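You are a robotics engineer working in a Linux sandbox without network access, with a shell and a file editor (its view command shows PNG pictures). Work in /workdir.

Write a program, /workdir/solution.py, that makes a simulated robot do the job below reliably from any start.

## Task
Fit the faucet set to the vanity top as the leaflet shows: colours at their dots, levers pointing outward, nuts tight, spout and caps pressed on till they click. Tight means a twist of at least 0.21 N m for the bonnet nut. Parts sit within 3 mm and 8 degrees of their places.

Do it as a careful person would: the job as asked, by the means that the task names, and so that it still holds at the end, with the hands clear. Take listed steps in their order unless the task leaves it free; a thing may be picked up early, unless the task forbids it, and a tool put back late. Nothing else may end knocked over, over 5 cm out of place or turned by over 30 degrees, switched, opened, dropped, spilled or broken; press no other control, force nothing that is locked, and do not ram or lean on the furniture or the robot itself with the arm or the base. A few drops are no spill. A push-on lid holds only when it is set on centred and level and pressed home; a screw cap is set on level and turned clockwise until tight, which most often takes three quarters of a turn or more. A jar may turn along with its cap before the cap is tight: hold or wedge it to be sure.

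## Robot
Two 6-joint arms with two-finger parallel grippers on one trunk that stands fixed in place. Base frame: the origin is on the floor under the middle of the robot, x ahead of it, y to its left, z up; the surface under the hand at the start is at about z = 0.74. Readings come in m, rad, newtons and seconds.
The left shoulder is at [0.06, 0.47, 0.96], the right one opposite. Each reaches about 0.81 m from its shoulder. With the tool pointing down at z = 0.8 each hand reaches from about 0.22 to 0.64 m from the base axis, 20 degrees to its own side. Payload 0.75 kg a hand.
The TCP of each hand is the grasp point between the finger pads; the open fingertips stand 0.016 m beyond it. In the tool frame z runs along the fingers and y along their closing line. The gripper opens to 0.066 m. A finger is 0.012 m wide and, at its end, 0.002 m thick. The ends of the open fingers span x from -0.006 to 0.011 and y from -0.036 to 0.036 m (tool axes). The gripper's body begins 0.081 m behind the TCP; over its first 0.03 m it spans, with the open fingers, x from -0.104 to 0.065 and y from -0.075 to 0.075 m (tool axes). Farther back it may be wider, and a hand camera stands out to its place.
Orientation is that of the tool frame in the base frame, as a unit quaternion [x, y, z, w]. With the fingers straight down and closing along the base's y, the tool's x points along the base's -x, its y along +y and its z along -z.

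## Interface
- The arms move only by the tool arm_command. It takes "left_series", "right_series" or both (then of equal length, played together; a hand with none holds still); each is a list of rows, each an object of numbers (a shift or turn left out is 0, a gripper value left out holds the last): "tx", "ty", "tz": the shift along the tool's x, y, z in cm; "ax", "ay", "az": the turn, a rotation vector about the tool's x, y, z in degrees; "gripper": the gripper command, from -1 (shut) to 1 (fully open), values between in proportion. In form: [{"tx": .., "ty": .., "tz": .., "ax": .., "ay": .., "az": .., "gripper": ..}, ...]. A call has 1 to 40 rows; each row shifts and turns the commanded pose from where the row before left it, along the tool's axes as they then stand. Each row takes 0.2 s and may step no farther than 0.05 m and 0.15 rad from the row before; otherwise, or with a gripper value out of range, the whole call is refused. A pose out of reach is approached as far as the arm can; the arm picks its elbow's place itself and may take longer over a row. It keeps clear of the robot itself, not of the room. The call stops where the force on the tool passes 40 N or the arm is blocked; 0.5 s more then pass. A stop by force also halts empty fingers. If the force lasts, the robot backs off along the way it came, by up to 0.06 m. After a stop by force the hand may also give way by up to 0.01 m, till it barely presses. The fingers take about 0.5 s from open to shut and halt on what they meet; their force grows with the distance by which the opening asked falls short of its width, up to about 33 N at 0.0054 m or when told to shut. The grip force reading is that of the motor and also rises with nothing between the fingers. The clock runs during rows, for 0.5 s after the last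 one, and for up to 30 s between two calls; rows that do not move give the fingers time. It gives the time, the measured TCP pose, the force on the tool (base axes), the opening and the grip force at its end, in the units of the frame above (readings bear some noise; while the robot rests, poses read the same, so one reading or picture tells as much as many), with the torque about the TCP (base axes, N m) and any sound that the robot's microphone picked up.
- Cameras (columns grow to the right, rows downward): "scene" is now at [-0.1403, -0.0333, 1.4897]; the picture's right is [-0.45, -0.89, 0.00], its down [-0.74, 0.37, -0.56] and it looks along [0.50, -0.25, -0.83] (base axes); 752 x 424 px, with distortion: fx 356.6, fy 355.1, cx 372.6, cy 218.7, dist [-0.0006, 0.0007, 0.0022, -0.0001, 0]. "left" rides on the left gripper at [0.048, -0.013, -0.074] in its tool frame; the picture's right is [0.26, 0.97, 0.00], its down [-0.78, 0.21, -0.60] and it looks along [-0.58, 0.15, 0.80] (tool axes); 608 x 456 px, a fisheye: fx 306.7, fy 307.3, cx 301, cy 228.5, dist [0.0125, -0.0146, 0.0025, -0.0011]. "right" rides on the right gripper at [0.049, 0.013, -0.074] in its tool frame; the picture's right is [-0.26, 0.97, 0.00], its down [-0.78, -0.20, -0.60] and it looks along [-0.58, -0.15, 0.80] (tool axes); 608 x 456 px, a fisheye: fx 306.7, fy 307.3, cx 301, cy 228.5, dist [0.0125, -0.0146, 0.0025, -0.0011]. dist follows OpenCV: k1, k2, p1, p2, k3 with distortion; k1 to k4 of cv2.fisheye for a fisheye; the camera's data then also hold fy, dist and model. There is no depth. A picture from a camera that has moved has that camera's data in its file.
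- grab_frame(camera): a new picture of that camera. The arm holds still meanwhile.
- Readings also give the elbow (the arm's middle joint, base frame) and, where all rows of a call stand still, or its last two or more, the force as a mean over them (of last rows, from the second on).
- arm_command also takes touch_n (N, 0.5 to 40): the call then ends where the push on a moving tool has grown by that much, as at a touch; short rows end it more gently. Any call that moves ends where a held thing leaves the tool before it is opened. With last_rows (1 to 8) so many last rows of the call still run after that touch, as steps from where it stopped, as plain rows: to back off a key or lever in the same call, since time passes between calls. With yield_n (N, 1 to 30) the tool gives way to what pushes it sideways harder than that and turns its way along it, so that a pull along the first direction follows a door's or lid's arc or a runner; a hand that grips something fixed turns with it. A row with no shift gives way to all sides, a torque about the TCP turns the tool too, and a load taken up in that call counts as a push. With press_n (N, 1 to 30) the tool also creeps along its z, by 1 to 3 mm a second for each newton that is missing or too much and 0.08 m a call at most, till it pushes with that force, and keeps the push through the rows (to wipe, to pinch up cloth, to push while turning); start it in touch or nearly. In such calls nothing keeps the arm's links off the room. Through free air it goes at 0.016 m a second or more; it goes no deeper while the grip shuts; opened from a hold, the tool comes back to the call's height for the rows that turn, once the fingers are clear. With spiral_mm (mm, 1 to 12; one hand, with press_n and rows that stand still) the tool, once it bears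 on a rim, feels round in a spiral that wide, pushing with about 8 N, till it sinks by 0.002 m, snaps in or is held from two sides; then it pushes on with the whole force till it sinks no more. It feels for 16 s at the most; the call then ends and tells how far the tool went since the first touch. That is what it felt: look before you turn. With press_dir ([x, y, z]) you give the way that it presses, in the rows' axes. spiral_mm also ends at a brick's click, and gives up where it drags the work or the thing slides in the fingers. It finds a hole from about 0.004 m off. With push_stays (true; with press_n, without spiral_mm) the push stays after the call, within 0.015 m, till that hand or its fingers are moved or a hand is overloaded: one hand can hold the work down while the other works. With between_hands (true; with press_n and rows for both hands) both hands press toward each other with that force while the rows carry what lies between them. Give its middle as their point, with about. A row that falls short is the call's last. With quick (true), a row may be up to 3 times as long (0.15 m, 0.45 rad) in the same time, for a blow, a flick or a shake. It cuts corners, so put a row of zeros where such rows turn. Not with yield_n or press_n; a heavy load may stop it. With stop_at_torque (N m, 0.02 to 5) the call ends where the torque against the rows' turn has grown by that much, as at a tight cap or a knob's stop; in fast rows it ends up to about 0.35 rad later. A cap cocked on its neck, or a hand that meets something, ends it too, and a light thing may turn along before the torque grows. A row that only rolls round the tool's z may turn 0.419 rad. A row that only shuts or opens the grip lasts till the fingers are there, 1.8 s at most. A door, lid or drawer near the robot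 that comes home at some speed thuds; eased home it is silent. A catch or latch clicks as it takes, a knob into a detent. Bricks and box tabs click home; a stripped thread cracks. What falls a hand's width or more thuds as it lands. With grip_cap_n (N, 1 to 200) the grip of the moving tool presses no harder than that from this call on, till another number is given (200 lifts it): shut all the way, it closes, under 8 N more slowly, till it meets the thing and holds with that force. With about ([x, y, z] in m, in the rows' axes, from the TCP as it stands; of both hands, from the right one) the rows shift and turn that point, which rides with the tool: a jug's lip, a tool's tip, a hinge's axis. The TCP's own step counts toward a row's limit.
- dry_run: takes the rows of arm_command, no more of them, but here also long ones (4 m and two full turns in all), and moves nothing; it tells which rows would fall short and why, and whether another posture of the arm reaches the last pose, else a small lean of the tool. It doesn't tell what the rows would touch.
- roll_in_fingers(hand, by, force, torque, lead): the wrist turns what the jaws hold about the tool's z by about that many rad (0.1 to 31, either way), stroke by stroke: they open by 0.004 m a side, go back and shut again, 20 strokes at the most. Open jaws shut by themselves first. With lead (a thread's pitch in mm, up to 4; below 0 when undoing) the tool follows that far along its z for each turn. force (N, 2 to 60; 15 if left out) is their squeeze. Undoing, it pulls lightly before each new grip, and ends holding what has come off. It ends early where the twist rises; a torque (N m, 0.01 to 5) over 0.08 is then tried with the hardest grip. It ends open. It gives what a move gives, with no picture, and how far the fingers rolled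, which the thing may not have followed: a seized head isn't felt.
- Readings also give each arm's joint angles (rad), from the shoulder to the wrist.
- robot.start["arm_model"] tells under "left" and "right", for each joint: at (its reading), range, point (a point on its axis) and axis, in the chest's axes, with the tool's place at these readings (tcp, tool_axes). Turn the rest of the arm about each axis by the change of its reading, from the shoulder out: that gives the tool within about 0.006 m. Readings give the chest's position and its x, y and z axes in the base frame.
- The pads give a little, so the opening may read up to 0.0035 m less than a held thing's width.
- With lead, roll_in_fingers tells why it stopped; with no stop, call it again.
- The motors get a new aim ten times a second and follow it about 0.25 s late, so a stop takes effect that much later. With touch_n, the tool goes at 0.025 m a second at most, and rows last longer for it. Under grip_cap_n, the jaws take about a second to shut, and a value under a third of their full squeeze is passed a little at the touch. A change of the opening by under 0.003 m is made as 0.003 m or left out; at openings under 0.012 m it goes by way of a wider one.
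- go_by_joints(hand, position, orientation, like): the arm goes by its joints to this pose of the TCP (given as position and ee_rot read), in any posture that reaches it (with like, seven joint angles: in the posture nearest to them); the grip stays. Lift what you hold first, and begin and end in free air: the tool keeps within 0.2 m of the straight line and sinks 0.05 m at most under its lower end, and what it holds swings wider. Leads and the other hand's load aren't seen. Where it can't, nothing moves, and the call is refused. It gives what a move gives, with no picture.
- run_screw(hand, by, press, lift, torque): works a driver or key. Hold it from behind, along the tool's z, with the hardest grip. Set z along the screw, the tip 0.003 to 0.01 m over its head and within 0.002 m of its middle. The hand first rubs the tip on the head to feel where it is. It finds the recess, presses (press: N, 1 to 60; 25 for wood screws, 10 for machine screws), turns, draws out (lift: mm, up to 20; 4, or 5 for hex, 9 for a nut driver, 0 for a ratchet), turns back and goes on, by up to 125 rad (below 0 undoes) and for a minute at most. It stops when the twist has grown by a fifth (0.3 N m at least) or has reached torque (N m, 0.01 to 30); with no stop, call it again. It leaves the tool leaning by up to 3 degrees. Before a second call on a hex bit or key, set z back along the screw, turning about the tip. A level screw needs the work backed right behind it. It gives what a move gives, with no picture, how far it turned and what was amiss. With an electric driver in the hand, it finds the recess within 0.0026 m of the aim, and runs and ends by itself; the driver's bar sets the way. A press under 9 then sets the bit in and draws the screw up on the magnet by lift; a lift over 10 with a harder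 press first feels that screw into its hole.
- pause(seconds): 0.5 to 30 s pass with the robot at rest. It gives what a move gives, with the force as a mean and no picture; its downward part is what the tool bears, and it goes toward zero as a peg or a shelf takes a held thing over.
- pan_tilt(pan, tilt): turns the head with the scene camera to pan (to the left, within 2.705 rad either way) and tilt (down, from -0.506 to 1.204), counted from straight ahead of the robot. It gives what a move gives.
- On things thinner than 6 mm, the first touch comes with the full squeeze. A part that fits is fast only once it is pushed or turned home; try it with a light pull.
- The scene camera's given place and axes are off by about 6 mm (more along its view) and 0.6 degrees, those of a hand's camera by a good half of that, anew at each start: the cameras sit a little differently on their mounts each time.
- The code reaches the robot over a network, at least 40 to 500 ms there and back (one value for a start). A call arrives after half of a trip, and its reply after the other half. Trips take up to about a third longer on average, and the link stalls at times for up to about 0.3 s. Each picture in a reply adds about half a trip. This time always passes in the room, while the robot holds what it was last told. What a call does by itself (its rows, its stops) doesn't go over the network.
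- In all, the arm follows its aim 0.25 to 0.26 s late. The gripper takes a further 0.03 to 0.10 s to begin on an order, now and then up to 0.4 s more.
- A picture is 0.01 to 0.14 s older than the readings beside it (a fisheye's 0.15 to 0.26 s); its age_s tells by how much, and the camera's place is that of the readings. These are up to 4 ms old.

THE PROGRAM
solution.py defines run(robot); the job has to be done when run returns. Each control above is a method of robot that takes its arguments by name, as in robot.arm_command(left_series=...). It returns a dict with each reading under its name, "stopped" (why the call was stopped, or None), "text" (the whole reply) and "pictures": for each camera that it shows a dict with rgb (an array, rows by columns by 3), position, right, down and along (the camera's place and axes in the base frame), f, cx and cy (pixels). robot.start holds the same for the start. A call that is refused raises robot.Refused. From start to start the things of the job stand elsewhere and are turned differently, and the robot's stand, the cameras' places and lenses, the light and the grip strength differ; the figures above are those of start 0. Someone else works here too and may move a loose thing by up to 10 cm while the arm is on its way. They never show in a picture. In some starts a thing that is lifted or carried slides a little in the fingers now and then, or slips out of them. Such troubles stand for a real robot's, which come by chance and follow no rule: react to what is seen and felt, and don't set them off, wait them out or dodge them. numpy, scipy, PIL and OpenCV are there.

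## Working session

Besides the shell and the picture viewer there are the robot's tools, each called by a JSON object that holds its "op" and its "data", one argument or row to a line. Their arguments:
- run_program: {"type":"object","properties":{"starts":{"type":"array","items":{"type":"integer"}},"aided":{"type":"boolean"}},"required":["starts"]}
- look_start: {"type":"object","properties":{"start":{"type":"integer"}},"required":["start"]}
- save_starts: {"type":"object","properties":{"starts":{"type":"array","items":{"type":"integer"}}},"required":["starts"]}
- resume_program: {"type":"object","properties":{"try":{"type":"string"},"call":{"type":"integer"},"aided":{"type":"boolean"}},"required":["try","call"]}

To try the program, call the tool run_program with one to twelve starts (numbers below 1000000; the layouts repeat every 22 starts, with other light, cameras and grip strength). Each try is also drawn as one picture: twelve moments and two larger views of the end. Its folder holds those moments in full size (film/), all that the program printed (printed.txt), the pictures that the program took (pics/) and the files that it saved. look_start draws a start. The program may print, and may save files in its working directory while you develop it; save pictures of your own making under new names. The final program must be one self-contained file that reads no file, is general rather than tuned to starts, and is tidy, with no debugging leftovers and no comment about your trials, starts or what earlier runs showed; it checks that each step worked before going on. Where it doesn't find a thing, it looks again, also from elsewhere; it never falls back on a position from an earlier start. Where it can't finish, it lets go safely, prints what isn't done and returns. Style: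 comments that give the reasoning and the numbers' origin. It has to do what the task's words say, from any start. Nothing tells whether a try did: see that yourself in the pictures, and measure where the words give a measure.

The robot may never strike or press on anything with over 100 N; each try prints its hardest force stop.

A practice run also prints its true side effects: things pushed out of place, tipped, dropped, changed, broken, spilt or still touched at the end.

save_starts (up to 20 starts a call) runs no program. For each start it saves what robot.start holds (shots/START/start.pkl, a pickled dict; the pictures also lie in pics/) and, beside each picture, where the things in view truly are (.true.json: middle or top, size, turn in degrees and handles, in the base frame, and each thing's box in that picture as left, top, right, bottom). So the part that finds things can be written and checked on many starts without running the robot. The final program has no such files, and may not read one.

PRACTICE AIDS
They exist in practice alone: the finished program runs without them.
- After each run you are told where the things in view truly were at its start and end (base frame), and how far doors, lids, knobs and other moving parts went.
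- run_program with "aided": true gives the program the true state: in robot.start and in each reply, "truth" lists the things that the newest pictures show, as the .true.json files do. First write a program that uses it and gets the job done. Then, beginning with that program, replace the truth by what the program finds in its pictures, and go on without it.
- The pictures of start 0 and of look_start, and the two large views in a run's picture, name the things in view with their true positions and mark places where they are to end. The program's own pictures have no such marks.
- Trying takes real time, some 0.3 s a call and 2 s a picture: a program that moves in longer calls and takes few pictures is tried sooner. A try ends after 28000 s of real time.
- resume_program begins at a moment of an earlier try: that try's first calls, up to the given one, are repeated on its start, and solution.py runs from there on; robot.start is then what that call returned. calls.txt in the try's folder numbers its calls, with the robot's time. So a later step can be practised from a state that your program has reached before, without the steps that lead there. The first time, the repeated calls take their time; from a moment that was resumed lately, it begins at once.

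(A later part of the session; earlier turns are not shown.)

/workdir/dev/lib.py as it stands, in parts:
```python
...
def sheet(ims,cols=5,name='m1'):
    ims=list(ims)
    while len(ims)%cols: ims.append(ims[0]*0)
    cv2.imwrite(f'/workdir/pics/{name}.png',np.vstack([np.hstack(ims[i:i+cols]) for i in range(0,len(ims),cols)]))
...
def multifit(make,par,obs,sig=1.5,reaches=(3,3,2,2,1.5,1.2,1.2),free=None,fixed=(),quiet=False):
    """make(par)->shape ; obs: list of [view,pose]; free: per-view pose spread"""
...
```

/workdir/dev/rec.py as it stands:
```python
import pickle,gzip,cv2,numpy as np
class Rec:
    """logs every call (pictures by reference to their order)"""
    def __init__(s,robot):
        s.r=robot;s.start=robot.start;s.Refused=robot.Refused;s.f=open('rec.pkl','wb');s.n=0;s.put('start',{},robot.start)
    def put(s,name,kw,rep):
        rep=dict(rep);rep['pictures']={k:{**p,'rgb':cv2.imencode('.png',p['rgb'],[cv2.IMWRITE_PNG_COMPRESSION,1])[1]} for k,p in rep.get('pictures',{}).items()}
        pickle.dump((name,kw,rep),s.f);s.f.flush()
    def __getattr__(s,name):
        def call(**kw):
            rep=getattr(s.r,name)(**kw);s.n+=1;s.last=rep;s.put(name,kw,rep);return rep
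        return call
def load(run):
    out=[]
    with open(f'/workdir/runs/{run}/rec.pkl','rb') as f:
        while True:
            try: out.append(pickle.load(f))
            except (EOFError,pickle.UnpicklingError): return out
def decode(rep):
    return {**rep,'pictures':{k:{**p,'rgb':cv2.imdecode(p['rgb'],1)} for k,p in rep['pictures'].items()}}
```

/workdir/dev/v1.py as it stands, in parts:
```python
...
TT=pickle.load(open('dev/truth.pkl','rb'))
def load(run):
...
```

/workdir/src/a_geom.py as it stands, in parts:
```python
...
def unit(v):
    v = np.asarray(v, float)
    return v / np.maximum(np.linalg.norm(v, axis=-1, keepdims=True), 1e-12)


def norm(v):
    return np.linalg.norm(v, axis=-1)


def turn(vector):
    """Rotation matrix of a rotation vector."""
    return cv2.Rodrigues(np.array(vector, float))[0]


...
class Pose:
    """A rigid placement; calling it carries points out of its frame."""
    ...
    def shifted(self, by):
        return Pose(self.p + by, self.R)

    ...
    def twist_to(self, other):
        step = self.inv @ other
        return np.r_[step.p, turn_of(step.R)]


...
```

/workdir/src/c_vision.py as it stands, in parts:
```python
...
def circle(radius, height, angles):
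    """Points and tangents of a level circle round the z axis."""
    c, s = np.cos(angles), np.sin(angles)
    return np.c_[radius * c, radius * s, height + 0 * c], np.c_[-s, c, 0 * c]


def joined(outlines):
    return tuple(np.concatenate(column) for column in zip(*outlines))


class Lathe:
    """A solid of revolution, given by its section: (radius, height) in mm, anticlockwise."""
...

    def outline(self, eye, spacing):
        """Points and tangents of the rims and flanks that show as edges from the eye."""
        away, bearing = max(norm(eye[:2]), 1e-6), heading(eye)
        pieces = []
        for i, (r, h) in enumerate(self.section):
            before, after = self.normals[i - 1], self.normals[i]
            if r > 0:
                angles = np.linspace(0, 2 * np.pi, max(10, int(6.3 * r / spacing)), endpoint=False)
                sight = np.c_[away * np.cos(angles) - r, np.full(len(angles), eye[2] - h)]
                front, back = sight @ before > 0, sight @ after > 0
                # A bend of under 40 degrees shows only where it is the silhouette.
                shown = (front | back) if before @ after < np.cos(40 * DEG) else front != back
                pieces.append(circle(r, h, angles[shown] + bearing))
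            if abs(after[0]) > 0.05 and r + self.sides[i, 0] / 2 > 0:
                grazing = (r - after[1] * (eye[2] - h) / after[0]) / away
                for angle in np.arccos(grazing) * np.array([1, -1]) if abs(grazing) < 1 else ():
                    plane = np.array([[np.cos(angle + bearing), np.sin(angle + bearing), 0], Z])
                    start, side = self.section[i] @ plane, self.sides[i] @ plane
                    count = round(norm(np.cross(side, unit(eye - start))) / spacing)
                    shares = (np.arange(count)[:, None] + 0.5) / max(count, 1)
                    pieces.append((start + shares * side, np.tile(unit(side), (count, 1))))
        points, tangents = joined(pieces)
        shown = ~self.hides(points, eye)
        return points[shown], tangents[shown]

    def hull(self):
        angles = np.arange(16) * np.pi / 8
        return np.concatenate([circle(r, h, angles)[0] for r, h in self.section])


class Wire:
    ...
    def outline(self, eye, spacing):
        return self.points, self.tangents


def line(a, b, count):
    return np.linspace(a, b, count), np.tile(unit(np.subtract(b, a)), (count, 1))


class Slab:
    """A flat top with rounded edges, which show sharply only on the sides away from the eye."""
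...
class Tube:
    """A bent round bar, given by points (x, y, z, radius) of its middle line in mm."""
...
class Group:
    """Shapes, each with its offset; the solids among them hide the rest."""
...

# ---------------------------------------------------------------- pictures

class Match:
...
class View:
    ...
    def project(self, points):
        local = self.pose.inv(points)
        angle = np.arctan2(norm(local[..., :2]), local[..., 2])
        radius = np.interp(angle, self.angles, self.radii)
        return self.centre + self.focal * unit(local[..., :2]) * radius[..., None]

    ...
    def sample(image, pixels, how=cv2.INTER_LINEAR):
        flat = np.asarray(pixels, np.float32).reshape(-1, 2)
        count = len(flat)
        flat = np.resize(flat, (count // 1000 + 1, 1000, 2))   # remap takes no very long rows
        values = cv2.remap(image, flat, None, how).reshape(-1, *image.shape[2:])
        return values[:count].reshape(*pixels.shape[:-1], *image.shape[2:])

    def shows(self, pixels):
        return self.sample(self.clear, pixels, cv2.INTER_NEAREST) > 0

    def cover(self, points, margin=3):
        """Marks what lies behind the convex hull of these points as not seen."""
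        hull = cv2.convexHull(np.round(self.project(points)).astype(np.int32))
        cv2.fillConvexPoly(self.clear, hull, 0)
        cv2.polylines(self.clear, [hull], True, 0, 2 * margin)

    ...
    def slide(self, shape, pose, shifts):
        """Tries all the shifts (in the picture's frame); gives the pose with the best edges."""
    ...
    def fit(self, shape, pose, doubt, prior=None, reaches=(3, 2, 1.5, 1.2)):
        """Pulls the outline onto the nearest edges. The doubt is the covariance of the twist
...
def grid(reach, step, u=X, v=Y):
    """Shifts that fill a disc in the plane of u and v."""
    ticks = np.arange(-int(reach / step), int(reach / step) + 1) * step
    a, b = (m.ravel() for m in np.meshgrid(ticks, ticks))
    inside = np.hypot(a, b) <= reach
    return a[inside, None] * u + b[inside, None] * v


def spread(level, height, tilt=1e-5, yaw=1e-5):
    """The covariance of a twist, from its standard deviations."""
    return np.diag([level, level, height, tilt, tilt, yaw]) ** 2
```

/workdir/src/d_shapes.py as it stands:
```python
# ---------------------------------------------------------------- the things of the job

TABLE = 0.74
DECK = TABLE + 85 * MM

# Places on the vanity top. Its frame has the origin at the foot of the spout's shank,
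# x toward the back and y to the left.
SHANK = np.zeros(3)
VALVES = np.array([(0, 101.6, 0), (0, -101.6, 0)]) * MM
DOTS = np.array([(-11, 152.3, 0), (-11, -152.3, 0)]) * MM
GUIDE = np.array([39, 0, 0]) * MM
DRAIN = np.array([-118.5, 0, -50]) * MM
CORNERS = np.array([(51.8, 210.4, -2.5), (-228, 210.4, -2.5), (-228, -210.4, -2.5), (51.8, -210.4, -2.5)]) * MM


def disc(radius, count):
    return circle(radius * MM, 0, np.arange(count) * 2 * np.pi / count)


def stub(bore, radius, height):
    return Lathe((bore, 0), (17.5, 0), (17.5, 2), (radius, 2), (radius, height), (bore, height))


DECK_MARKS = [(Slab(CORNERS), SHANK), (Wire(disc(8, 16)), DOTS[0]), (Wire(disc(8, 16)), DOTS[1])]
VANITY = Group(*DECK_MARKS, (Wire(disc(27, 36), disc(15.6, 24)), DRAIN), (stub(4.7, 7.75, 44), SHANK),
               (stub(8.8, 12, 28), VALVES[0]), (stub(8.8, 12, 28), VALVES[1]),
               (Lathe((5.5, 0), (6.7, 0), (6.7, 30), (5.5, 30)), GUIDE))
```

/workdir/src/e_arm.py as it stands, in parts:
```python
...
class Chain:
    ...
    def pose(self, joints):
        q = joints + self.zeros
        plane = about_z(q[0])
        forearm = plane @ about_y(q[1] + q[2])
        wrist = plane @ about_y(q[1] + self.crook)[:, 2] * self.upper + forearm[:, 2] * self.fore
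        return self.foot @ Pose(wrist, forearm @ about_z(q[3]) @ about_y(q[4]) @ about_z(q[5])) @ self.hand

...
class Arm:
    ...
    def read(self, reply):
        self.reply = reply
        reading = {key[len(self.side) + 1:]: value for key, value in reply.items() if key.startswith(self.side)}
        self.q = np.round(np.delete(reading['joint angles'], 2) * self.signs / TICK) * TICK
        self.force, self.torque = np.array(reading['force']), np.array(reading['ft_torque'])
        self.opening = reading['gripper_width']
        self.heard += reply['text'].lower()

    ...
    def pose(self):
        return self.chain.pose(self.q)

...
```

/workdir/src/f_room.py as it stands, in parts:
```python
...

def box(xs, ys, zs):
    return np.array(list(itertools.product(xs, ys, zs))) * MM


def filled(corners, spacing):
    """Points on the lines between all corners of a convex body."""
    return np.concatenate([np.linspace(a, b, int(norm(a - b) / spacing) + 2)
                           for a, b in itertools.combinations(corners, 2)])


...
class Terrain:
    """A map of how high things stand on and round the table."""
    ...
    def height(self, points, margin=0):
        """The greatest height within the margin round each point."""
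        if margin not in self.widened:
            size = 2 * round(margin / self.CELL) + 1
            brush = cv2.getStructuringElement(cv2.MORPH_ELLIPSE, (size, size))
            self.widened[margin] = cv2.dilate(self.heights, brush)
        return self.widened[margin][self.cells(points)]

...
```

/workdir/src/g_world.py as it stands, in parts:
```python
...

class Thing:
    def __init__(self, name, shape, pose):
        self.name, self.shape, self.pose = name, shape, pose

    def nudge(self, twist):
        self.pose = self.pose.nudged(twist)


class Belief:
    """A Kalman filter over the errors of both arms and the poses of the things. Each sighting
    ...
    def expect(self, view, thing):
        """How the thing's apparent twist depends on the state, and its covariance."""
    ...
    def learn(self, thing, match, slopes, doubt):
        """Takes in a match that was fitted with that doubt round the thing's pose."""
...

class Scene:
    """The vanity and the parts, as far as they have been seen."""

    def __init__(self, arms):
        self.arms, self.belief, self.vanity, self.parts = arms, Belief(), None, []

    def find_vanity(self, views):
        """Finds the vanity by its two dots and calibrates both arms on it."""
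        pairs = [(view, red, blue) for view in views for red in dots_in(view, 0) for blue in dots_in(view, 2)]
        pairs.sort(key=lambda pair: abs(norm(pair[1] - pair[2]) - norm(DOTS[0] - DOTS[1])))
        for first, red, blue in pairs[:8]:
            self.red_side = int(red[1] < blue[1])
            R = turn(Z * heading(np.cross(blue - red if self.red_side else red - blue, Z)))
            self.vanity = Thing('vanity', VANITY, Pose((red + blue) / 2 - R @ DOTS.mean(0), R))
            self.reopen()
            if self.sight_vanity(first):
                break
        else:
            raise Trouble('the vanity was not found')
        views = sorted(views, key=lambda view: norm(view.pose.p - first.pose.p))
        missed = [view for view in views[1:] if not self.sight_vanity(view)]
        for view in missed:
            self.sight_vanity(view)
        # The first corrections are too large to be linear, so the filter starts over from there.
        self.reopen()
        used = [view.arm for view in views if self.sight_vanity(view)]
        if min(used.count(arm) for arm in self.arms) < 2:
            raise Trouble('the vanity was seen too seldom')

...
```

View /workdir/pics/m1.png

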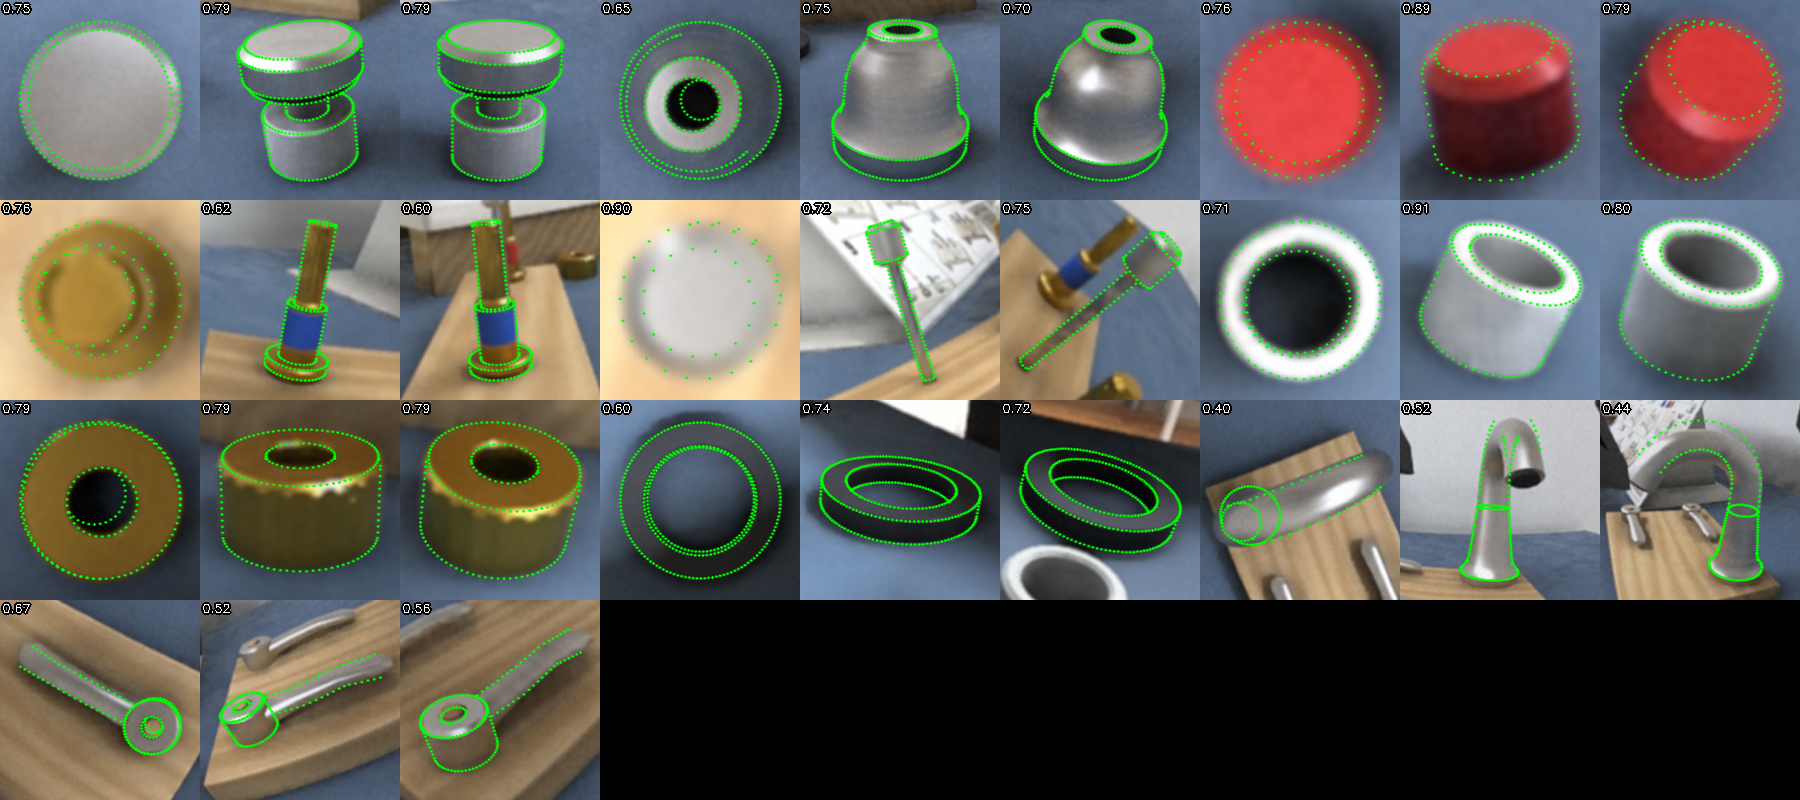

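```bash
cd /workdir && cat > dev/b7.py <<'EOF'
exec(open('/workdir/dev/v1.py').read())
C={}
for s in (1,4,7,8,12,18):
    V,S=load(f'008_start{s}');vp=S.vanity.pose;W={}
    for v in V:
        px=v.project(vp(box((-200,-100,30),(-180,-50,50,180),(0,))));W.setdefault(v.arm,[]).extend(v.sample(v.rgb,px)[v.shows(px)]);v.cover(vp(CORNERS))
    W={a:np.median(w,0) for a,w in W.items()};print(s,*W.values())
    for t in TT[s]:
        for key,n,r,h in (('red-b','redband',0,36),('blue-b','blueband',0,36),('bell','belltop',9,46),('bell','bellside',18,33),('ring','ring',22,7),('ring','table',35,0),('sleeve','sleeve',10.5,17),('stopper','stopper',10,44),('nut','nut',11,18),('red i','redcap',2,12),('blue i','bluecap',2,12),('pin','wood',20,22),('lever','lever',0,12),('pin','pin',0,82)):
            if key in t['name']:
                P=disc(r,6)[0]+[*t['centre'][:2],t['foot_top_z'][0]+h*MM]
                for v in V:
                    if unit(v.pose.p-P[0])[2]>.7: px=v.project(P);C.setdefault(n,[]).extend(v.sample(v.rgb,px)[v.shows(px)]/W[v.arm])
    lv=[t for t in TT[s] if 'lever' in t['name']];pin=[t for t in TT[s] if 'pin' in t['name']][0]
    mk=lambda p: Slab(np.array([(p['a'],p['c'],p['h']),(p['b'],p['c'],p['h']),(p['b'],p['d'],p['h']),(p['a'],p['d'],p['h'])])*MM)
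    if len(lv)==2:
        p=Pose([*np.mean([t['centre'] for t in lv],0)[:2],.74],turn(Z*lv[0]['yaw']*DEG));multifit(mk,dict(a=150,b=-50,c=75,d=-75,h=18),[[v,p] for v in V if norm(v.pose.p-p.p)<.5],sig=5,reaches=(8,6,4,2,1.5))
    p=Pose([*pin['centre'][:2],.74],turn(Z*pin['yaw']*DEG));multifit(mk,dict(a=90,b=-90,c=30,d=-30,h=28),[[v,p] for v in V if norm(v.pose.p-p.p)<.5],sig=5,reaches=(8,6,4,2,1.5))
for n,c in C.items():
    c=np.array(c)+.01;print(n,'val',np.percentile(c.max(1),[10,50,90]),'r/g',np.percentile(c[:,0]/c[:,1],[10,50,90]),'b/g',np.percentile(c[:,2]/c[:,1],[10,50,90]))
for s in range(22):
    lv=[t for t in TT[s] if 'lever' in t['name']];sp=[t for t in TT[s] if 'spout' in t['name']]
    if len(lv)==2 and sp:
        p=Pose(np.mean([t['centre'] for t in lv],0),turn(Z*lv[0]['yaw']*DEG));print(p.inv(lv[0]['centre'])[:2]*1000,p.inv(sp[0]['centre'])[:2]*1000,sp[0]['yaw']-lv[0]['yaw'],end=';')
EOF
python3 dev/b7.py
```

```text
1 [197. 188. 167.] [225. 221. 204.]
6 views, mad 0.29 a=140.90(0.30) b=-49.79(0.24) c=63.08(0.46) d=-75.00(5.00) h=15.98(0.55)
5 views, mad 0.21 a=93.07(0.22) b=-85.71(0.20) c=24.76(0.44) d=-30.00(5.00) h=30.10(0.51)
4 [201.5 195.5 178. ] [227. 217. 205.]
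3 views, mad 0.21 a=138.55(0.36) b=-50.00(5.00) c=66.57(0.77) d=-75.00(5.00) h=17.12(0.77)
4 views, mad 0.15 a=93.69(0.34) b=-87.98(0.70) c=29.65(1.26) d=-30.00(5.00) h=26.96(1.58)
7 [226. 212. 186.] [212. 198. 169.]
7 views, mad 0.45 a=141.20(0.28) b=-48.46(0.27) c=66.74(0.30) d=-74.32(0.48) h=16.78(0.46)
5 views, mad 0.34 a=97.01(0.26) b=-81.69(0.25) c=31.76(0.50) d=-30.00(5.00) h=29.36(0.60)
8 [199. 180. 155.] [223. 203. 178.]
8 views, mad 0.26 a=89.70(0.25) b=-90.39(0.22) c=29.31(0.35) d=-30.00(5.00) h=28.27(0.43)
12 [215.  208.  191.5] [240. 239. 226.]
8 views, mad 0.33 a=141.26(0.26) b=-48.93(0.26) c=61.02(0.24) d=-78.85(0.34) h=17.31(0.42)
5 views, mad 0.27 a=95.76(0.32) b=-85.58(0.23) c=26.01(0.28) d=-30.00(5.00) h=25.54(0.44)
18 [187.  176.  160.5] [232. 237. 230.]
8 views, mad 0.22 a=91.60(0.30) b=-87.47(0.26) c=34.10(0.20) d=-26.10(0.28) h=27.94(0.36)
redband val [0.54 0.65 0.74] r/g [1.41 1.88 2.99] b/g [0.48 0.65 0.74]
belltop val [0.17 0.52 0.68] r/g [0.9  0.99 1.02] b/g [0.97 1.02 1.15]
bellside val [0.33 0.46 0.62] r/g [0.84 0.94 1.02] b/g [0.98 1.09 1.23]
lever val [0.3  0.58 0.78] r/g [0.99 1.03 1.16] b/g [0.77 0.97 1.04]
blueband val [0.44 0.56 0.69] r/g [0.86 1.08 1.23] b/g [0.64 1.15 1.77]
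ring val [0.23 0.32 0.47] r/g [0.85 0.93 0.98] b/g [1.09 1.15 1.24]
table val [0.39 0.58 0.67] r/g [0.81 0.83 0.86] b/g [1.22 1.26 1.29]
sleeve val [0.36 0.76 1.08] r/g [0.86 0.95 0.98] b/g [1.05 1.09 1.23]
wood val [0.7  0.8  0.92] r/g [1.17 1.2  1.22] b/g [0.72 0.74 0.77]
pin val [0.42 0.66 1.15] r/g [0.92 0.99 1.03] b/g [0.98 1.02 1.21]
stopper val [0.47 0.55 0.64] r/g [0.99 1.02 1.04] b/g [0.96 0.98 1.03]
nut val [0.24 0.53 0.7 ] r/g [1.04 1.26 1.31] b/g [0.4  0.48 0.97]
redcap val [0.39 0.66 0.87] r/g [1.26 2.98 3.45] b/g [0.96 1.05 1.23]
bluecap val [0.87 0.99 1.09] r/g [0.53 0.56 0.64] b/g [1.99 2.17 2.29]
[ -0.15 -39.81] [99.54  1.64] 0.0;[  0.21 -39.92] [100.15   2.23] 0.0;[  0.28 -39.81] [99.81  1.79] 0.0;[  0.24 -40.03] [100.02   1.88] 0.0;[ -0.15 -39.7 ] [99.76  2.08] 0.0;[  0.4  -40.08] [99.73  1.78] 0.0;[ -0.37 -40.03] [99.95  0.98] 0.0;[ -0.33 -40.03] [99.1   2.55] 0.0;[ -0.   -40.15] [99.64  2.69] 0.0;[  0.15 -40.  ] [100.07   2.18] 0.0;[  0.11 -39.7 ] [100.18   2.39] 0.0;
```

```bash
cd /workdir && python3 - <<'EOF'
s=open('src/c_vision.py').read()
s=s.replace('''# ---------------------------------------------------------------- pictures
''','''class Above:
    """What shows of a shape that is sunk in up to some height."""

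    def __init__(self, shape, height):
        self.shape, self.height = shape, height

    def outline(self, eye, spacing):
        points, tangents = self.shape.outline(eye, spacing)
        return points[points[:, 2] > self.height], tangents[points[:, 2] > self.height]


# ---------------------------------------------------------------- pictures
''')
s=s.replace('''    def outline(self, eye, spacing):
        return joined(line(0.95''','''    def hull(self):
        return np.array([corner * [1, 1, level] for corner, _ in self.sides for level in (0, 1)])

    def outline(self, eye, spacing):
        return joined(line(0.95''')
open('src/c_vision.py','w').write(s)
s=open('src/f_room.py').read()
b='''def box(xs, ys, zs):
    return np.array(list(itertools.product(xs, ys, zs))) * MM


'''
s=s.replace(b,'');open('src/f_room.py','w').write(s)
s=open('src/d_shapes.py').read()
s=s.replace('def disc(',b+'''def oblong(length, width, height):
    return box((length / 2, -length / 2), (width / 2, -width / 2), [height])[[0, 2, 3, 1]]


def disc(''')
s+='''
CLOTH, BLACK, GREY, WHITE, WOOD, BRASS, RED, BLUE = (1 << bit for bit in range(8))


def band(radius, height):
    return disc(radius, 12)[0] + Z * height * MM


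class Kind:
    """A sort of part. Its origin is on its axis, at its foot. The looks are pairs of colours
    and of the points on and beside it that have them."""

    def __init__(self, name, shape, looks, round_=True):
        self.name, self.shape, self.looks, self.round = name, shape, looks, round_
        self.points = shape.hull()
        self.top = self.points[:, 2].max()


# The sections are measured in close-ups of the parts.
CARTRIDGE_SHAPE = Lathe((0, 0), (8, 0), (8, 22), (10.5, 22), (10.5, 25.5), (6.5, 25.5), (6.5, 44.5), (4.4, 44.5),
                        (4.4, 72), (0, 72))
CAP_SHAPE = Lathe((0, 0), (8.9, 0), (8.9, 11.1), (7, 13.1), (0, 13.1))
CARTRIDGES = [Kind(f'{name} cartridge', CARTRIDGE_SHAPE, [(colour, band(3, 36))])
              for name, colour in (('red', RED), ('blue', BLUE))]
CAPS = [Kind(f'{name} cap', CAP_SHAPE, [(colour, band(4, 9)), (CLOTH, band(20, 0))])
        for name, colour in (('red', RED), ('blue', BLUE))]
NUT = Kind('bonnet nut', Lathe((12.5, 0), (16.1, 0), (16.1, 17.6), (7, 17.9), (7, 16), (12.5, 16)),
           [(BRASS, band(11, 15)), (CLOTH, band(28, 0))])
RING = Kind('base ring', Lathe((18.4, 0), (26.4, 0), (26.4, 7.6), (18.4, 7.6)),
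            [(BLACK, band(22.5, 6)), (CLOTH, band(8, 0)), (CLOTH, band(36, 0))])
SLEEVE = Kind('seal sleeve', Lathe((8.8, 0), (12.1, 0), (12.1, 17), (8.8, 17)),
              [(WHITE, band(10.5, 15)), (CLOTH, band(24, 0))])
BELL = Kind('handle bell', Lathe((22, 0), (25.6, 0), (25.6, 8.9), (23.3, 11), (21.5, 16), (20, 28), (17.7, 35),
                                 (13.8, 40), (11.8, 44), (11.8, 46), (6.8, 46), (6.8, 41), (17, 28)),
            [(GREY | WHITE, band(9.5, 45)), (BLACK | CLOTH, band(2, 45)), (CLOTH, band(38, 0))])
STOPPER = Kind('drain stopper', Lathe((0, 0), (14.8, 0), (14.8, 18.6), (6.8, 18.6), (6.8, 30.4), (17.5, 30.4),
                                      (17.5, 33.1), (19, 33.1), (19, 41.6), (16.6, 44.1), (0, 44.1)),
               [(GREY | WHITE, band(13, 45)), (GREY | WHITE, band(2, 45)), (CLOTH, band(38, 0))])
PIN = Kind('lift pin', Lathe((0, 0), (2.45, 0), (2.45, 74), (6.5, 74), (6.5, 86.2), (4.5, 88.2), (0, 88.2)),
           [(GREY | WHITE, band(2, 81))])
LEVER = Kind('lever', Group((Lathe((4.5, 0), (11.8, 0), (11.7, 15.8), (4.5, 15.8)), SHANK),
                            (Tube((13, 0, 11, 4.6), (30, 0, 10.6, 5.1), (50, 0, 11.4, 5.2), (67, 0, 8.5, 5.7)), SHANK)),
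             [(GREY | WHITE, band(8, 15)), (GREY | WHITE, box(range(20, 70, 5), [0], [12]))], round_=False)
SPOUT = Kind('spout', Group((Lathe((0, 0), (25.3, 0), (25.3, 1.5), (20.3, 8), (18.4, 16), (16.3, 35), (13.5, 60),
                                   (12.5, 83), (9, 90), (4, 93), (0, 93.5)), SHANK),
                            (Tube(*[(45.8 * (1 - np.cos(a)), 0, 83 + 45.8 * np.sin(a), 12.5 - 0.7 * a)
                                    for a in np.linspace(0, 150, 11) * DEG]), SHANK)),
             [(GREY | WHITE, box(range(25, 70, 5), [0], [126]))], round_=False)
BLOCK = Kind('drilled block', Slab(oblong(180, 60, 28)),
             [(WOOD, box(range(-80, 81, 20), (-22, 22), [27])), (CLOTH, box(range(-80, 81, 20), (-55, 55), [27]))],
             round_=False)
BOARD = Kind('peg board', Slab(oblong(190, 140, 17.5)),
             [(WOOD, box(range(-84, 85, 21), (-60, 0, 60), [18]))], round_=False)
# Where the parts come, in the frames of their holders.
HOLES = [Pose((x * MM, 0, 6 * MM)) for x in (-60, 0, 60)]
LEVER_PEGS = [Pose(np.array([-75.5, y, 18]) * MM) for y in (-34, 46)]
SPOUT_PEG = Pose(np.array([54.5, 46, 18]) * MM, turn(-Z * np.pi / 2))
'''
open('src/d_shapes.py','w').write(s)

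s=open('src/g_world.py').read()
s=s.replace('''class Thing:
    def __init__(self, name, shape, pose):
        self.name, self.shape, self.pose = name, shape, pose
''','''class Thing:
    def __init__(self, kind, pose, sunk=-1.0):
        self.kind, self.pose, self.sunk = kind, pose, sunk

    @property
    def shape(self):
        return Above(self.kind.shape, self.sunk)
''').replace("Thing('vanity', VANITY, ","Thing(Kind('vanity', VANITY, []), ")
s=s.replace('''class Scene:''','''def colours_of(rgb, cloth):
    """Sorts pixels, given relative to the deck's white, by value and by red and blue over green."""
    value, red, blue = rgb.max(-1), rgb[..., 0] / rgb[..., 1], rgb[..., 2] / rgb[..., 1]
    like_cloth = np.hypot(red - cloth[0] / cloth[1], blue - cloth[2] / cloth[1]) < 0.1
    plain = (np.hypot(red - 1, blue - 1.03) < 0.17) & ~like_cloth
    tests = ((CLOTH, like_cloth), (BLACK, (value < 0.2) | plain & (value < 0.42)),
             (GREY, plain & (value > 0.33) & (value < 0.85)), (WHITE, plain & (value > 0.7)),
             (WOOD, (abs(red - 1.2) < 0.12) & (abs(blue - 0.74) < 0.11)), (BRASS, (abs(red - 1.25) < 0.25) & (blue < 0.63)),
             (RED, (red > 1.7) & (value > 0.2)), (BLUE, (blue > 1.55) & (value > 0.25)))
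    return sum(test.astype(np.uint8) * np.uint8(colour) for colour, test in tests)


class Mosaic:
    """How far several views agree on a colour, at any height above a patch of ground."""
    STEP = 3 * MM

    def __init__(self, views, low, high):
        xs, ys = np.meshgrid(*(np.arange(a, b, self.STEP) for a, b in zip(low[:2], high)), indexing='ij')
        self.views, self.ground, self.layers = views, np.dstack([xs, ys, xs * 0 + TABLE]), {}

    def share(self, colour, level):
        if level not in self.layers:
            pixels = [view.project(self.ground + Z * level * self.STEP) for view in self.views]
            shown = np.array([view.shows(p) & (unit(view.pose.p - self.ground)[..., 2] > 0.55)
                              for view, p in zip(self.views, pixels)])
            seen = [view.sample(view.colours, p, cv2.INTER_NEAREST) for view, p in zip(self.views, pixels)]
            self.layers[level] = seen * shown, shown.sum(0)
        seen, count = self.layers[level]
        return np.float32((seen & colour > 0).sum(0) / (count + 0.3))

    def likely(self, kind, postures, count):
        """The poses whose colours fit the kind best."""
        scores = []
        for posture in postures:
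            score = 1
            for colour, points in kind.looks:
                cells = np.round(posture(points) / self.STEP).astype(int)
                share = self.share(colour, round(cells[:, 2].mean()))
                score = score * np.mean([np.roll(share, -cell[:2], (0, 1)) for cell in cells], 0)
            scores.append(score ** (1 / len(kind.looks)))
        best, which = np.max(scores, 0), np.argmax(scores, 0)
        peaks = np.argwhere((best == cv2.dilate(best, np.ones((9, 9)))) & (best > 0.2))
        found = []
        for peak in sorted(map(tuple, peaks), key=lambda peak: -best[peak]):
            pose = postures[which[peak]].shifted(self.ground[peak])
            if len(found) < count and all(norm(pose.p - other.p) > 12 * MM for other, _ in found):
                found.append((pose, best[peak]))
        return found


def seek(view, shape, pose, doubt, reach):
    """Fits a shape that may lie as far as the reach beside the line of sight to its pose."""
    sight = pose.p - view.pose.p
    across = unit(np.cross(sight, view.pose.R[:, 0]))
    shifts = grid(reach, max(norm(sight) / view.focal[0], reach / 25), across, np.cross(unit(sight), across))
    return view.fit(shape, view.slide(shape, pose, shifts), doubt, pose)


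class Scene:''')
s+='''
    def learn_colours(self, views):
        """Each camera has its own cast: takes white from the deck, and the table's colour beside it."""
        spots = box((-200, -100, 30), (-180, -50, 50, 180), [0]), box(range(-200, 100, 30), (-400, -300, 300, 400), [-85])
        for arm in self.arms:
            medians = []
            for points in spots:
                pixels = [(view, view.project(self.vanity.pose(points))) for view in views if view.arm is arm]
                medians.append(np.median(np.concatenate([v.sample(v.rgb, p)[v.shows(p)] for v, p in pixels]), 0))
            self.whites[arm], self.cloths[arm] = np.float32(medians[0]), medians[1] / medians[0]

    def prepare(self, view):
        view.pose = view.arm.chain.pose(view.q) @ view.arm.mount
        view.colours = colours_of((view.rgb + np.float32(2)) / self.whites[view.arm], self.cloths[view.arm])

    @staticmethod
    def witnesses(views, thing):
        """The views that show the thing, the nearest first."""
        points = thing.pose(thing.kind.points)
        shares = {view: view.shows(view.project(points)).mean() for view in views}
        return sorted((view for view in views if shares[view] > 0.45),
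                      key=lambda view: norm(view.pose.p - thing.pose.p) / shares[view])

    def support(self, views, thing):
        """How well the edges in the best views bear out that the thing is about there."""
        doubt = spread(4 * MM, 1 * MM, yaw=1e-5 if thing.kind.round else 4 * DEG)
        reaches = (12, 8, 5, 3, 2) if thing.kind in (BLOCK, BOARD) else None
        scores = [(view.fit(thing.shape, thing.pose, doubt, reaches=reaches) if reaches else
                   seek(view, thing.shape, thing.pose, doubt, 5 * MM)).score for view in self.witnesses(views, thing)[:3]]
        return np.mean(sorted(scores)[-2:]) if scores else 0.0

    def unsettle(self, thing, level=4 * MM, yaw=4 * DEG):
        self.belief.doubt(thing, spread(level, 0.5 * MM, 0.7 * DEG, 1e-5 if thing.kind.round else yaw))

    def sight(self, view, thing, least=0.45):
        """Corrects the thing's pose, and the arm's, by a view; tells whether the view shows it."""
        slopes, doubt = self.belief.expect(view, thing)
        unsure = np.sqrt(doubt[0, 0] + doubt[1, 1])
        if thing.kind in (BLOCK, BOARD):
            match = view.fit(thing.shape, thing.pose, doubt, reaches=(12, 8, 5, 3, 2)[3 * int(unsure < 3 * MM):])
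        else:
            match = seek(view, thing.shape, thing.pose, doubt, 2 * unsure)
        twist = thing.pose.twist_to(match.pose)
        trace('sight', view, thing, match)
        if match.score < least or match.seen < 0.5 or twist @ np.linalg.solve(doubt, twist) > 5 ** 2:
            return False
        self.belief.learn(thing, match, slopes, doubt)
        return True

    def enter(self, views, thing):
        self.unsettle(thing)
        for view in self.witnesses(views, thing)[:3]:
            self.sight(view, thing, 0.4)
        self.parts.append(thing)
        return thing

    def colour_share(self, views, thing):
        colour, points = thing.kind.looks[0]
        shares = [np.mean(view.sample(view.colours, view.project(thing.pose(points)), cv2.INTER_NEAREST) & colour > 0)
                  for view in self.witnesses(views, thing)]
        return np.mean(shares) if shares else 0.0

    def find_parts(self, views):
        for view in views:
            self.prepare(view)
            view.cover(self.vanity.pose(filled(CORNERS, 0.05)))
        mosaic = Mosaic(views, self.vanity.pose.p - (0.3, 0.6, 0), self.vanity.pose.p + (0.3, 0.6, 0))
        for kind, count in ((BOARD, 1), (BLOCK, 1), (CAPS[0], 1), (CAPS[1], 1), (NUT, 2), (RING, 3), (BELL, 2),
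                            (STOPPER, 1), (SLEEVE, 1)):
            postures = [Pose(R=turn(Z * yaw * DEG)) for yaw in range(0, 1 if kind.round else 180, 6)]
            taken = Terrain([part.pose(part.kind.points) for part in self.parts])
            things = [(Thing(kind, pose), score) for pose, score in mosaic.likely(kind, postures, count + 5)
                      if taken.height(pose.p) < TABLE + MM]
            rated = sorted(((score, self.support(views, thing), thing) for thing, score in things),
                           key=lambda rating: -rating[0] * rating[1] ** 2)
            trace('hunt', kind, rated)
            for _, support, thing in rated[:count]:
                if support > 0.45:
                    self.enter(views, thing)
        for holder in list(self.parts):
            if holder.kind is BOARD:
                seats, sunk = [(LEVER, LEVER_PEGS[0]), (LEVER, LEVER_PEGS[1]), (SPOUT, SPOUT_PEG)], -1.0
            elif holder.kind is BLOCK:
                seats, sunk = list(zip((CARTRIDGES[0], PIN, CARTRIDGES[1]), HOLES)), 21.9 * MM
            else:
                continue
            # The holder looks the same either way round; what is on it tells which way it lies.
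            ways = [[Thing(kind, holder.pose @ Pose(R=turn(Z * yaw)) @ seat, sunk) for kind, seat in seats]
                    for yaw in (0, np.pi)]
            rate = self.support if holder.kind is BOARD else self.colour_share
            for thing in max(ways, key=lambda things: sum(rate(views, thing) for thing in things)):
                self.enter(views, thing)
'''
s=s.replace("Belief(), None, []\n","Belief(), None, []\n        self.whites, self.cloths = {}, {}\n")
open('src/g_world.py','w').write(s)
s=open('src/c_vision.py').read()
s=s.replace('''        return self.points, self.tangents
''','''        return self.points, self.tangents

    def hull(self):
        return self.points
''')
open('src/c_vision.py','w').write(s)
EOF
echo "def trace(*a): pass" >> dev/lib.py
cat > dev/b8.py <<'EOF'
exec(open('/workdir/dev/v1.py').read())
def trace(w,*a):
    if w=='hunt': print(a[0].name,' '.join('%.2f/%.2f'%r[:2] for r in a[1][:4]),end=' | ')
    if w=='sight' and a[1].kind in (LEVER,SPOUT,PIN,*CARTRIDGES): print(a[1].kind.name[:3]+'%.2f'%a[2].score,end=' ')
for s in (1,4,7,8,12,18):
    V,S=load(f'008_start{s}');t=time.time();S.learn_colours(V);S.find_parts(V);print('\nt',time.time()-t)
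    A=np.array([p.pose((p.kind.points.min(0)+p.kind.points.max(0))/2)[:2] for p in S.parts if p.kind not in(BLOCK,BOARD)]);B=np.array([t['centre'][:2] for t in TT[s] if t['size'][0]<.15])
    A=A[cKDTree(A).query(B)[1]];a,b=A@[1,1j],B@[1,1j];r=np.vdot(a-a.mean(),b-b.mean());print(np.abs((a-a.mean())*r/abs(r)-(b-b.mean())).round(4)*1000)
    bd=S.parts[0];print([(bd.pose.inv(p.pose.p)*1000).round(1) for p in S.parts if p.kind in(LEVER,SPOUT)])
EOF
python3 dev/b8.py
```

```text
peg board 0.89/0.84 0.81/0.54 0.70/0.53 0.63/0.54 | drilled block 0.81/0.96 0.50/0.51 0.50/0.50 0.75/0.32 | red cap 0.31/0.63 | blue cap 0.88/0.65 0.22/0.35 | bonnet nut 0.86/0.86 0.58/0.82 0.26/0.22 0.24/0.22 | base ring 0.69/0.80 0.67/0.78 0.50/0.17 0.47/0.17 | handle bell 0.87/0.75 0.50/0.68 0.56/0.10 0.51/0.11 | drain stopper 0.72/0.35 0.72/0.34 0.72/0.33 0.72/0.28 | seal sleeve 0.65/0.82 0.61/0.35 0.48/0.30 0.49/0.28 | lev0.69 lev0.68 lev0.62 lev0.72 lev0.70 lev0.67 spo0.56 spo0.57 spo0.54 red0.66 red0.60 red0.65 lif0.74 lif0.71 lif0.77 blu0.62 blu0.62 blu0.61 
t 6.230518579483032
[  3.6   3.3   2.8   3.5   2.    3.8   3.2 105.5   3.8   3.2   3.8  71.3   2.8   1.9   2.4   3.6]
[array([70.1, 39.2, 17.9]), array([ 69.9, -41.3,  17.8]), array([-62.8, -44.7,  18.6])]
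peg board 0.79/0.82 0.68/0.54 0.60/0.45 0.64/0.42 | drilled block 0.89/0.96 | red cap 0.83/0.70 | blue cap 0.89/0.66 0.25/0.34 | bonnet nut 0.85/0.85 0.87/0.82 0.35/0.19 0.38/0.16 | base ring 0.80/0.76 0.90/0.69 0.72/0.61 0.57/0.15 | handle bell 0.90/0.76 0.87/0.75 0.63/0.21 0.62/0.18 | drain stopper 0.91/0.69 0.72/0.31 0.74/0.27 0.76/0.25 | seal sleeve 0.90/0.82 0.50/0.30 0.60/0.27 0.52/0.28 | lev0.66 lev0.69 lev0.59 lev0.68 lev0.64 lev0.48 spo0.51 spo0.53 spo0.36 red0.59 red0.62 red0.66 lif0.78 lif0.74 lif0.69 blu0.65 blu0.65 blu0.70 
t 6.754391670227051
[1.1 1.1 1.6 1.7 0.9 1.9 1.  1.4 0.7 0.8 1.5 2.  0.8 1.8 0.9 1.9]
[array([70.1, 39.5, 17.9]), array([ 70.1, -40.7,  17.9]), array([-59.9, -45.7,  18.1])]
peg board 0.85/0.92 0.66/0.49 0.59/0.52 0.62/0.50 | drilled block 0.80/0.95 0.50/0.69 0.46/0.12 0.44/0.00 | red cap  | blue cap 0.72/0.68 | bonnet nut 0.77/0.88 0.24/0.22 0.39/0.12 0.22/0.15 | base ring 0.88/0.74 0.63/0.76 0.50/0.14 0.52/0.13 | handle bell 0.80/0.75 0.58/0.32 0.67/0.26 0.56/0.17 | drain stopper 0.70/0.23 0.56/0.26 0.75/0.19 0.58/0.16 | seal sleeve 0.72/0.83 0.48/0.22 0.52/0.18 0.48/0.16 | lev0.64 lev0.63 lev0.65 lev0.68 lev0.66 lev0.52 spo0.46 spo0.38 spo0.55 red0.56 red0.53 red0.47 lif0.74 lif0.67 lif0.63 blu0.58 blu0.56 blu0.53 
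t 6.312182903289795
[ 18.6  15.9 100.4  13.   48.2 100.3  34.9 155.9  29.   41.1  13.4  18.5   8.9  75.9  74.9  18.7]
[array([70.4, 39.4, 18.1]), array([ 70.4, -40.5,  18.2]), array([-60. , -40.2,  18.5])]
peg board 0.89/0.82 0.59/0.64 0.68/0.45 0.62/0.33 | drilled block 0.78/0.94 0.75/0.86 0.51/0.25 | red cap 0.67/0.70 | blue cap 0.79/0.63 | bonnet nut 0.74/0.83 0.59/0.80 0.26/0.25 | base ring 0.66/0.77 0.79/0.70 0.64/0.29 0.60/0.11 | handle bell 0.81/0.73 0.56/0.15 0.56/0.13 0.66/0.12 | drain stopper 0.66/0.37 0.68/0.34 0.68/0.31 0.67/0.30 | seal sleeve 0.68/0.84 0.45/0.42 0.52/0.33 0.45/0.30 | lev0.57 lev0.71 lev0.71 lev0.63 lev0.71 lev0.70 spo0.47 spo0.45 spo0.40 red0.61 red0.65 red0.62 lif0.69 lif0.84 lif0.78 blu0.63 blu0.65 blu0.61 
t 6.646702289581299
[ 10.9  10.7  11.7  11.6  91.3  10.3  10.   10.   11.2 138.5  10.5  11.9  10.8  11.2]
[array([70.2, 39.5, 18.1]), array([ 68.7, -39.2,  18.3]), array([-61. , -42.8,  17.8])]
peg board 0.89/0.75 0.81/0.62 0.60/0.62 0.70/0.48 | drilled block 0.65/0.92 0.67/0.59 0.67/0.56 | red cap 0.21/0.42 | blue cap 0.74/0.60 | bonnet nut 0.76/0.82 0.28/0.83 | base ring 0.62/0.81 0.63/0.75 0.46/0.16 0.47/0.14 | handle bell 0.82/0.79 0.49/0.24 0.49/0.18 0.50/0.16 | drain stopper 0.63/0.29 0.60/0.30 0.59/0.22 0.59/0.22 | seal sleeve 0.71/0.82 0.46/0.32 0.47/0.32 0.42/0.32 | lev0.56 lev0.60 lev0.61 lev0.63 lev0.70 lev0.66 spo0.43 spo0.50 spo0.49 red0.47 red0.57 red0.64 lif0.77 lif0.73 lif0.71 blu0.70 blu0.66 blu0.57 
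t 6.102684736251831
[ 22.9  13.2  41.9  20.6 102.2  43.8   9.5  79.9   6.4   2.6  20.8  99.2  14.8  84.8  40.1  11.7]
[array([69.3, 39.5, 18. ]), array([ 69.3, -40.8,  17.9]), array([-60.5, -41.5,  18.5])]
peg board 0.84/0.79 0.66/0.69 0.61/0.69 0.63/0.60 | drilled block 0.78/0.94 0.77/0.53 0.48/0.29 0.41/0.23 | red cap  | blue cap 0.71/0.64 | bonnet nut 0.80/0.88 0.39/0.81 | base ring 0.71/0.76 0.49/0.78 0.50/0.17 0.53/0.16 | handle bell 0.79/0.80 0.53/0.26 0.47/0.24 0.49/0.22 | drain stopper 0.68/0.36 0.68/0.34 0.69/0.26 0.69/0.25 | seal sleeve 0.63/0.81 0.48/0.37 0.56/0.33 0.45/0.23 | lev0.60 lev0.64 lev0.70 lev0.65 lev0.68 lev0.66 spo0.45 spo0.47 spo0.41 red0.62 red0.53 red0.54 lif0.75 lif0.82 lif0.75 blu0.66 blu0.66 blu0.69 
t 7.090440034866333
[ 29.2  16.9  63.9  25.6 104.6  13.4  42.2   7.4   6.4  26.7 118.3  20.7 146.4  15.   69.4]
[array([70.2, 39.8, 18.2]), array([ 70. , -40. ,  18.1]), array([-61.3, -43.1,  18.2])]
```

```bash
cd /workdir && python3 - <<'EOF'
s=open('src/d_shapes.py').read()
s=s.replace("[-75.5, y, 18]) * MM) for y in (-34, 46)","[-70, y, 18]) * MM) for y in (-40, 40)").replace("[54.5, 46, 18]","[60, 40, 18]")
s=s.replace("CLOTH, BLACK,","""# Room that is kept clear for the leaflet, which leans back behind the vanity, and the robot's stand.
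LEAFLET = np.r_[box((135, 400), (-270, 270), [-85]), box((200, 400), (-270, 270), [250])]
STAND = box((-200, 175), (-750, 750), (740, 800))

CLOTH, BLACK,""",1)
open('src/d_shapes.py','w').write(s)
s=open('src/g_world.py').read()
s=s.replace("            view.cover(self.vanity.pose(filled(CORNERS, 0.05)))\n","""            rim = np.linspace(CORNERS, np.roll(CORNERS, -1, 0), 20, axis=1).reshape(-1, 3)
            cv2.fillPoly(view.clear, [np.int32(view.project(self.vanity.pose(rim)))], 0)
""")
s=s.replace("def likely(self, kind, postures, count):","def likely(self, kind, postures, free, count):").replace("(best > 0.2))","(best > 0.2) & free)")
s=s.replace("""            taken = Terrain([part.pose(part.kind.points) for part in self.parts])
            things = [(Thing(kind, pose), score) for pose, score in mosaic.likely(kind, postures, count + 5)
                      if taken.height(pose.p) < TABLE + MM]
""","""            free = self.terrain().height(mosaic.ground, 8 * MM) < TABLE + MM
            things = [(Thing(kind, pose), score) for pose, score in mosaic.likely(kind, postures, free, count + 5)]
""")
s=s.replace("    def learn_colours(","""    def terrain(self, without=()):
        bodies = [self.vanity.pose(points) for points in (CORNERS * [1, 1, 0], filled(LEAFLET, 0.04))]
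        bodies += [self.vanity.pose(shape.hull() + place) for shape, place in VANITY.members if isinstance(shape, Lathe)]
        return Terrain(bodies + [STAND] + [part.pose(part.kind.points) for part in self.parts if part not in without])

    def learn_colours(""")
open('src/g_world.py','w').write(s)
EOF
sed -i "s/    if w=='sight' and.*//" dev/b8.py; python3 dev/b8.py
```

```text
peg board 0.89/0.84 0.81/0.54 0.70/0.53 0.63/0.54 | drilled block 0.81/0.96 0.50/0.51 0.50/0.50 0.75/0.32 | red cap 0.31/0.63 | blue cap 0.88/0.65 0.22/0.35 | bonnet nut 0.86/0.86 0.58/0.82 0.26/0.22 0.24/0.22 | base ring 0.69/0.80 0.67/0.78 0.47/0.17 0.46/0.13 | handle bell 0.87/0.75 0.50/0.68 0.48/0.29 0.48/0.22 | drain stopper 0.56/0.70 0.35/0.27 0.47/0.10 0.33/0.07 | seal sleeve 0.65/0.82 0.28/0.31 0.48/0.17 0.43/0.17 | 
t 6.415427207946777
[  3.9   3.   11.6   3.1  13.6  11.5   3.8 102.    2.7   3.8   3.3  15.6   4.3  15.1  12.    1.5]
[array([70.1, 39. , 18. ]), array([ 70.1, -41.2,  17.9]), array([-62.5, -44.4,  18.7])]
peg board 0.79/0.82 0.60/0.59 0.68/0.54 0.60/0.45 | drilled block 0.89/0.96 0.45/0.47 0.45/0.43 0.45/0.41 | red cap 0.83/0.70 | blue cap 0.89/0.66 0.25/0.34 | bonnet nut 0.85/0.85 0.88/0.82 0.35/0.19 0.38/0.16 | base ring 0.80/0.76 0.89/0.69 0.71/0.61 0.57/0.15 | handle bell 0.90/0.76 0.87/0.75 0.63/0.21 0.62/0.18 | drain stopper 0.91/0.69 0.76/0.24 0.62/0.22 0.72/0.19 | seal sleeve 0.90/0.82 0.42/0.27 0.40/0.27 0.44/0.24 | 
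t 6.738181829452515
[1.3 1.2 1.6 1.8 1.  1.9 1.  1.4 0.7 0.8 1.6 2.1 0.8 1.8 0.9 2. ]
[array([69.9, 39.7, 17.9]), array([ 70. , -40.3,  18. ]), array([-59.9, -45.4,  18.1])]
peg board 0.85/0.79 0.66/0.49 0.62/0.51 0.59/0.52 | drilled block 0.80/0.95 0.50/0.69 0.39/0.75 0.40/0.73 | red cap  | blue cap 0.72/0.68 | bonnet nut 0.77/0.88 0.37/0.29 0.24/0.22 0.22/0.16 | base ring 0.87/0.74 0.64/0.76 0.51/0.13 0.53/0.12 | handle bell 0.80/0.75 0.56/0.31 0.67/0.26 0.57/0.22 | drain stopper 0.51/0.70 0.75/0.26 0.66/0.25 0.66/0.22 | seal sleeve 0.68/0.83 0.28/0.40 0.50/0.21 0.28/0.22 | 
t 5.390609264373779
[ 11.4  28.   66.1  11.5  60.3  63.8  39.  181.1  36.8  43.9   9.6  78.2  21.1 109.   67.4  30.4]
[array([70.4, 39.4, 18. ]), array([ 70.3, -40.5,  18.1]), array([-59.9, -40.2,  18.6])]
peg board 0.89/0.82 0.59/0.64 0.68/0.45 0.62/0.33 | drilled block 0.78/0.94 0.75/0.86 0.34/0.63 0.34/0.42 | red cap 0.67/0.70 | blue cap 0.79/0.63 | bonnet nut 0.74/0.83 0.60/0.80 0.26/0.25 | base ring 0.77/0.74 0.66/0.77 0.67/0.13 0.60/0.11 | handle bell 0.82/0.73 0.48/0.77 0.51/0.27 0.49/0.25 | drain stopper 0.54/0.74 0.35/0.22 0.33/0.22 0.36/0.07 | seal sleeve 0.68/0.84 0.24/0.31 0.25/0.23 0.37/0.16 | 
t 6.666565179824829
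[0.5 0.5 0.9 0.7 2.  0.8 1.1 1.  0.4 2.6 0.5 1.6 0.4 5.2]
[array([69.9, 40. , 18. ]), array([ 68.8, -39.2,  18.2]), array([-61.2, -42.8,  17.7])]
peg board 0.89/0.75 0.81/0.62 0.70/0.48 0.60/0.49 | drilled block 0.67/0.59 0.42/0.49 0.40/0.31 0.40/0.22 | red cap 0.21/0.27 | blue cap 0.74/0.60 | bonnet nut 0.74/0.82 0.29/0.83 | base ring 0.60/0.75 0.59/0.75 0.45/0.17 0.50/0.12 | handle bell 0.80/0.79 0.54/0.10 0.54/0.08 0.52/0.08 | drain stopper 0.49/0.68 0.47/0.31 0.39/0.23 0.32/0.21 | seal sleeve 0.69/0.81 0.26/0.38 0.24/0.22 0.21/0.06 | 
t 5.697484970092773
[ 11.9   6.5  23.3  10.7  96.   24.1   6.5  92.1   4.    4.3  10.7  29.    8.5 101.   22.7   3.9]
[array([69.4, 39.5, 17.9]), array([ 69.5, -40.8,  17.8]), array([-60.5, -41.7,  18.3])]
peg board 0.84/0.79 0.66/0.69 0.61/0.69 0.62/0.61 | drilled block 0.78/0.95 0.39/0.81 0.77/0.53 0.41/0.23 | red cap  | blue cap 0.72/0.64 | bonnet nut 0.77/0.88 0.39/0.81 | base ring 0.71/0.76 0.50/0.78 0.47/0.13 0.52/0.12 | handle bell 0.80/0.80 0.49/0.22 0.50/0.14 0.50/0.14 | drain stopper 0.52/0.67 0.45/0.35 0.44/0.24 0.37/0.25 | seal sleeve 0.66/0.81 0.25/0.49 0.31/0.27 0.25/0.26 | 
t 4.822290897369385
[ 6.2 10.6 22.5  6.9 92.8 13.7 69.  14.1 15.8  6.9 28.4 10.7 66.6 11.3 21.4]
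[array([70. , 40. , 18.2]), array([ 69.9, -40. ,  18.1]), array([-61.4, -43.1,  18.2])]
```

```bash
cd /workdir && cat > dev/b9.py <<'EOF'
exec(open('/workdir/dev/v1.py').read())
s=7;V,S=load(f'008_start{s}');S.learn_colours(V);S.find_parts(V);ims=[]
for v in V[:12]:
    S.prepare(v);im=v.raw[...,::-1].copy();im[v.clear==0]//=2
    for t in TT[s]: cv2.circle(im,tuple(np.int32(v.project(np.array(t['centre'])))),2,(0,255,0),-1)
    ims.append(cv2.resize(im[::-1,::-1],None,fx=.7,fy=.7,interpolation=cv2.INTER_AREA))
sheet(ims,4)
EOF
python3 dev/b9.py
```

```text
(no output)
```

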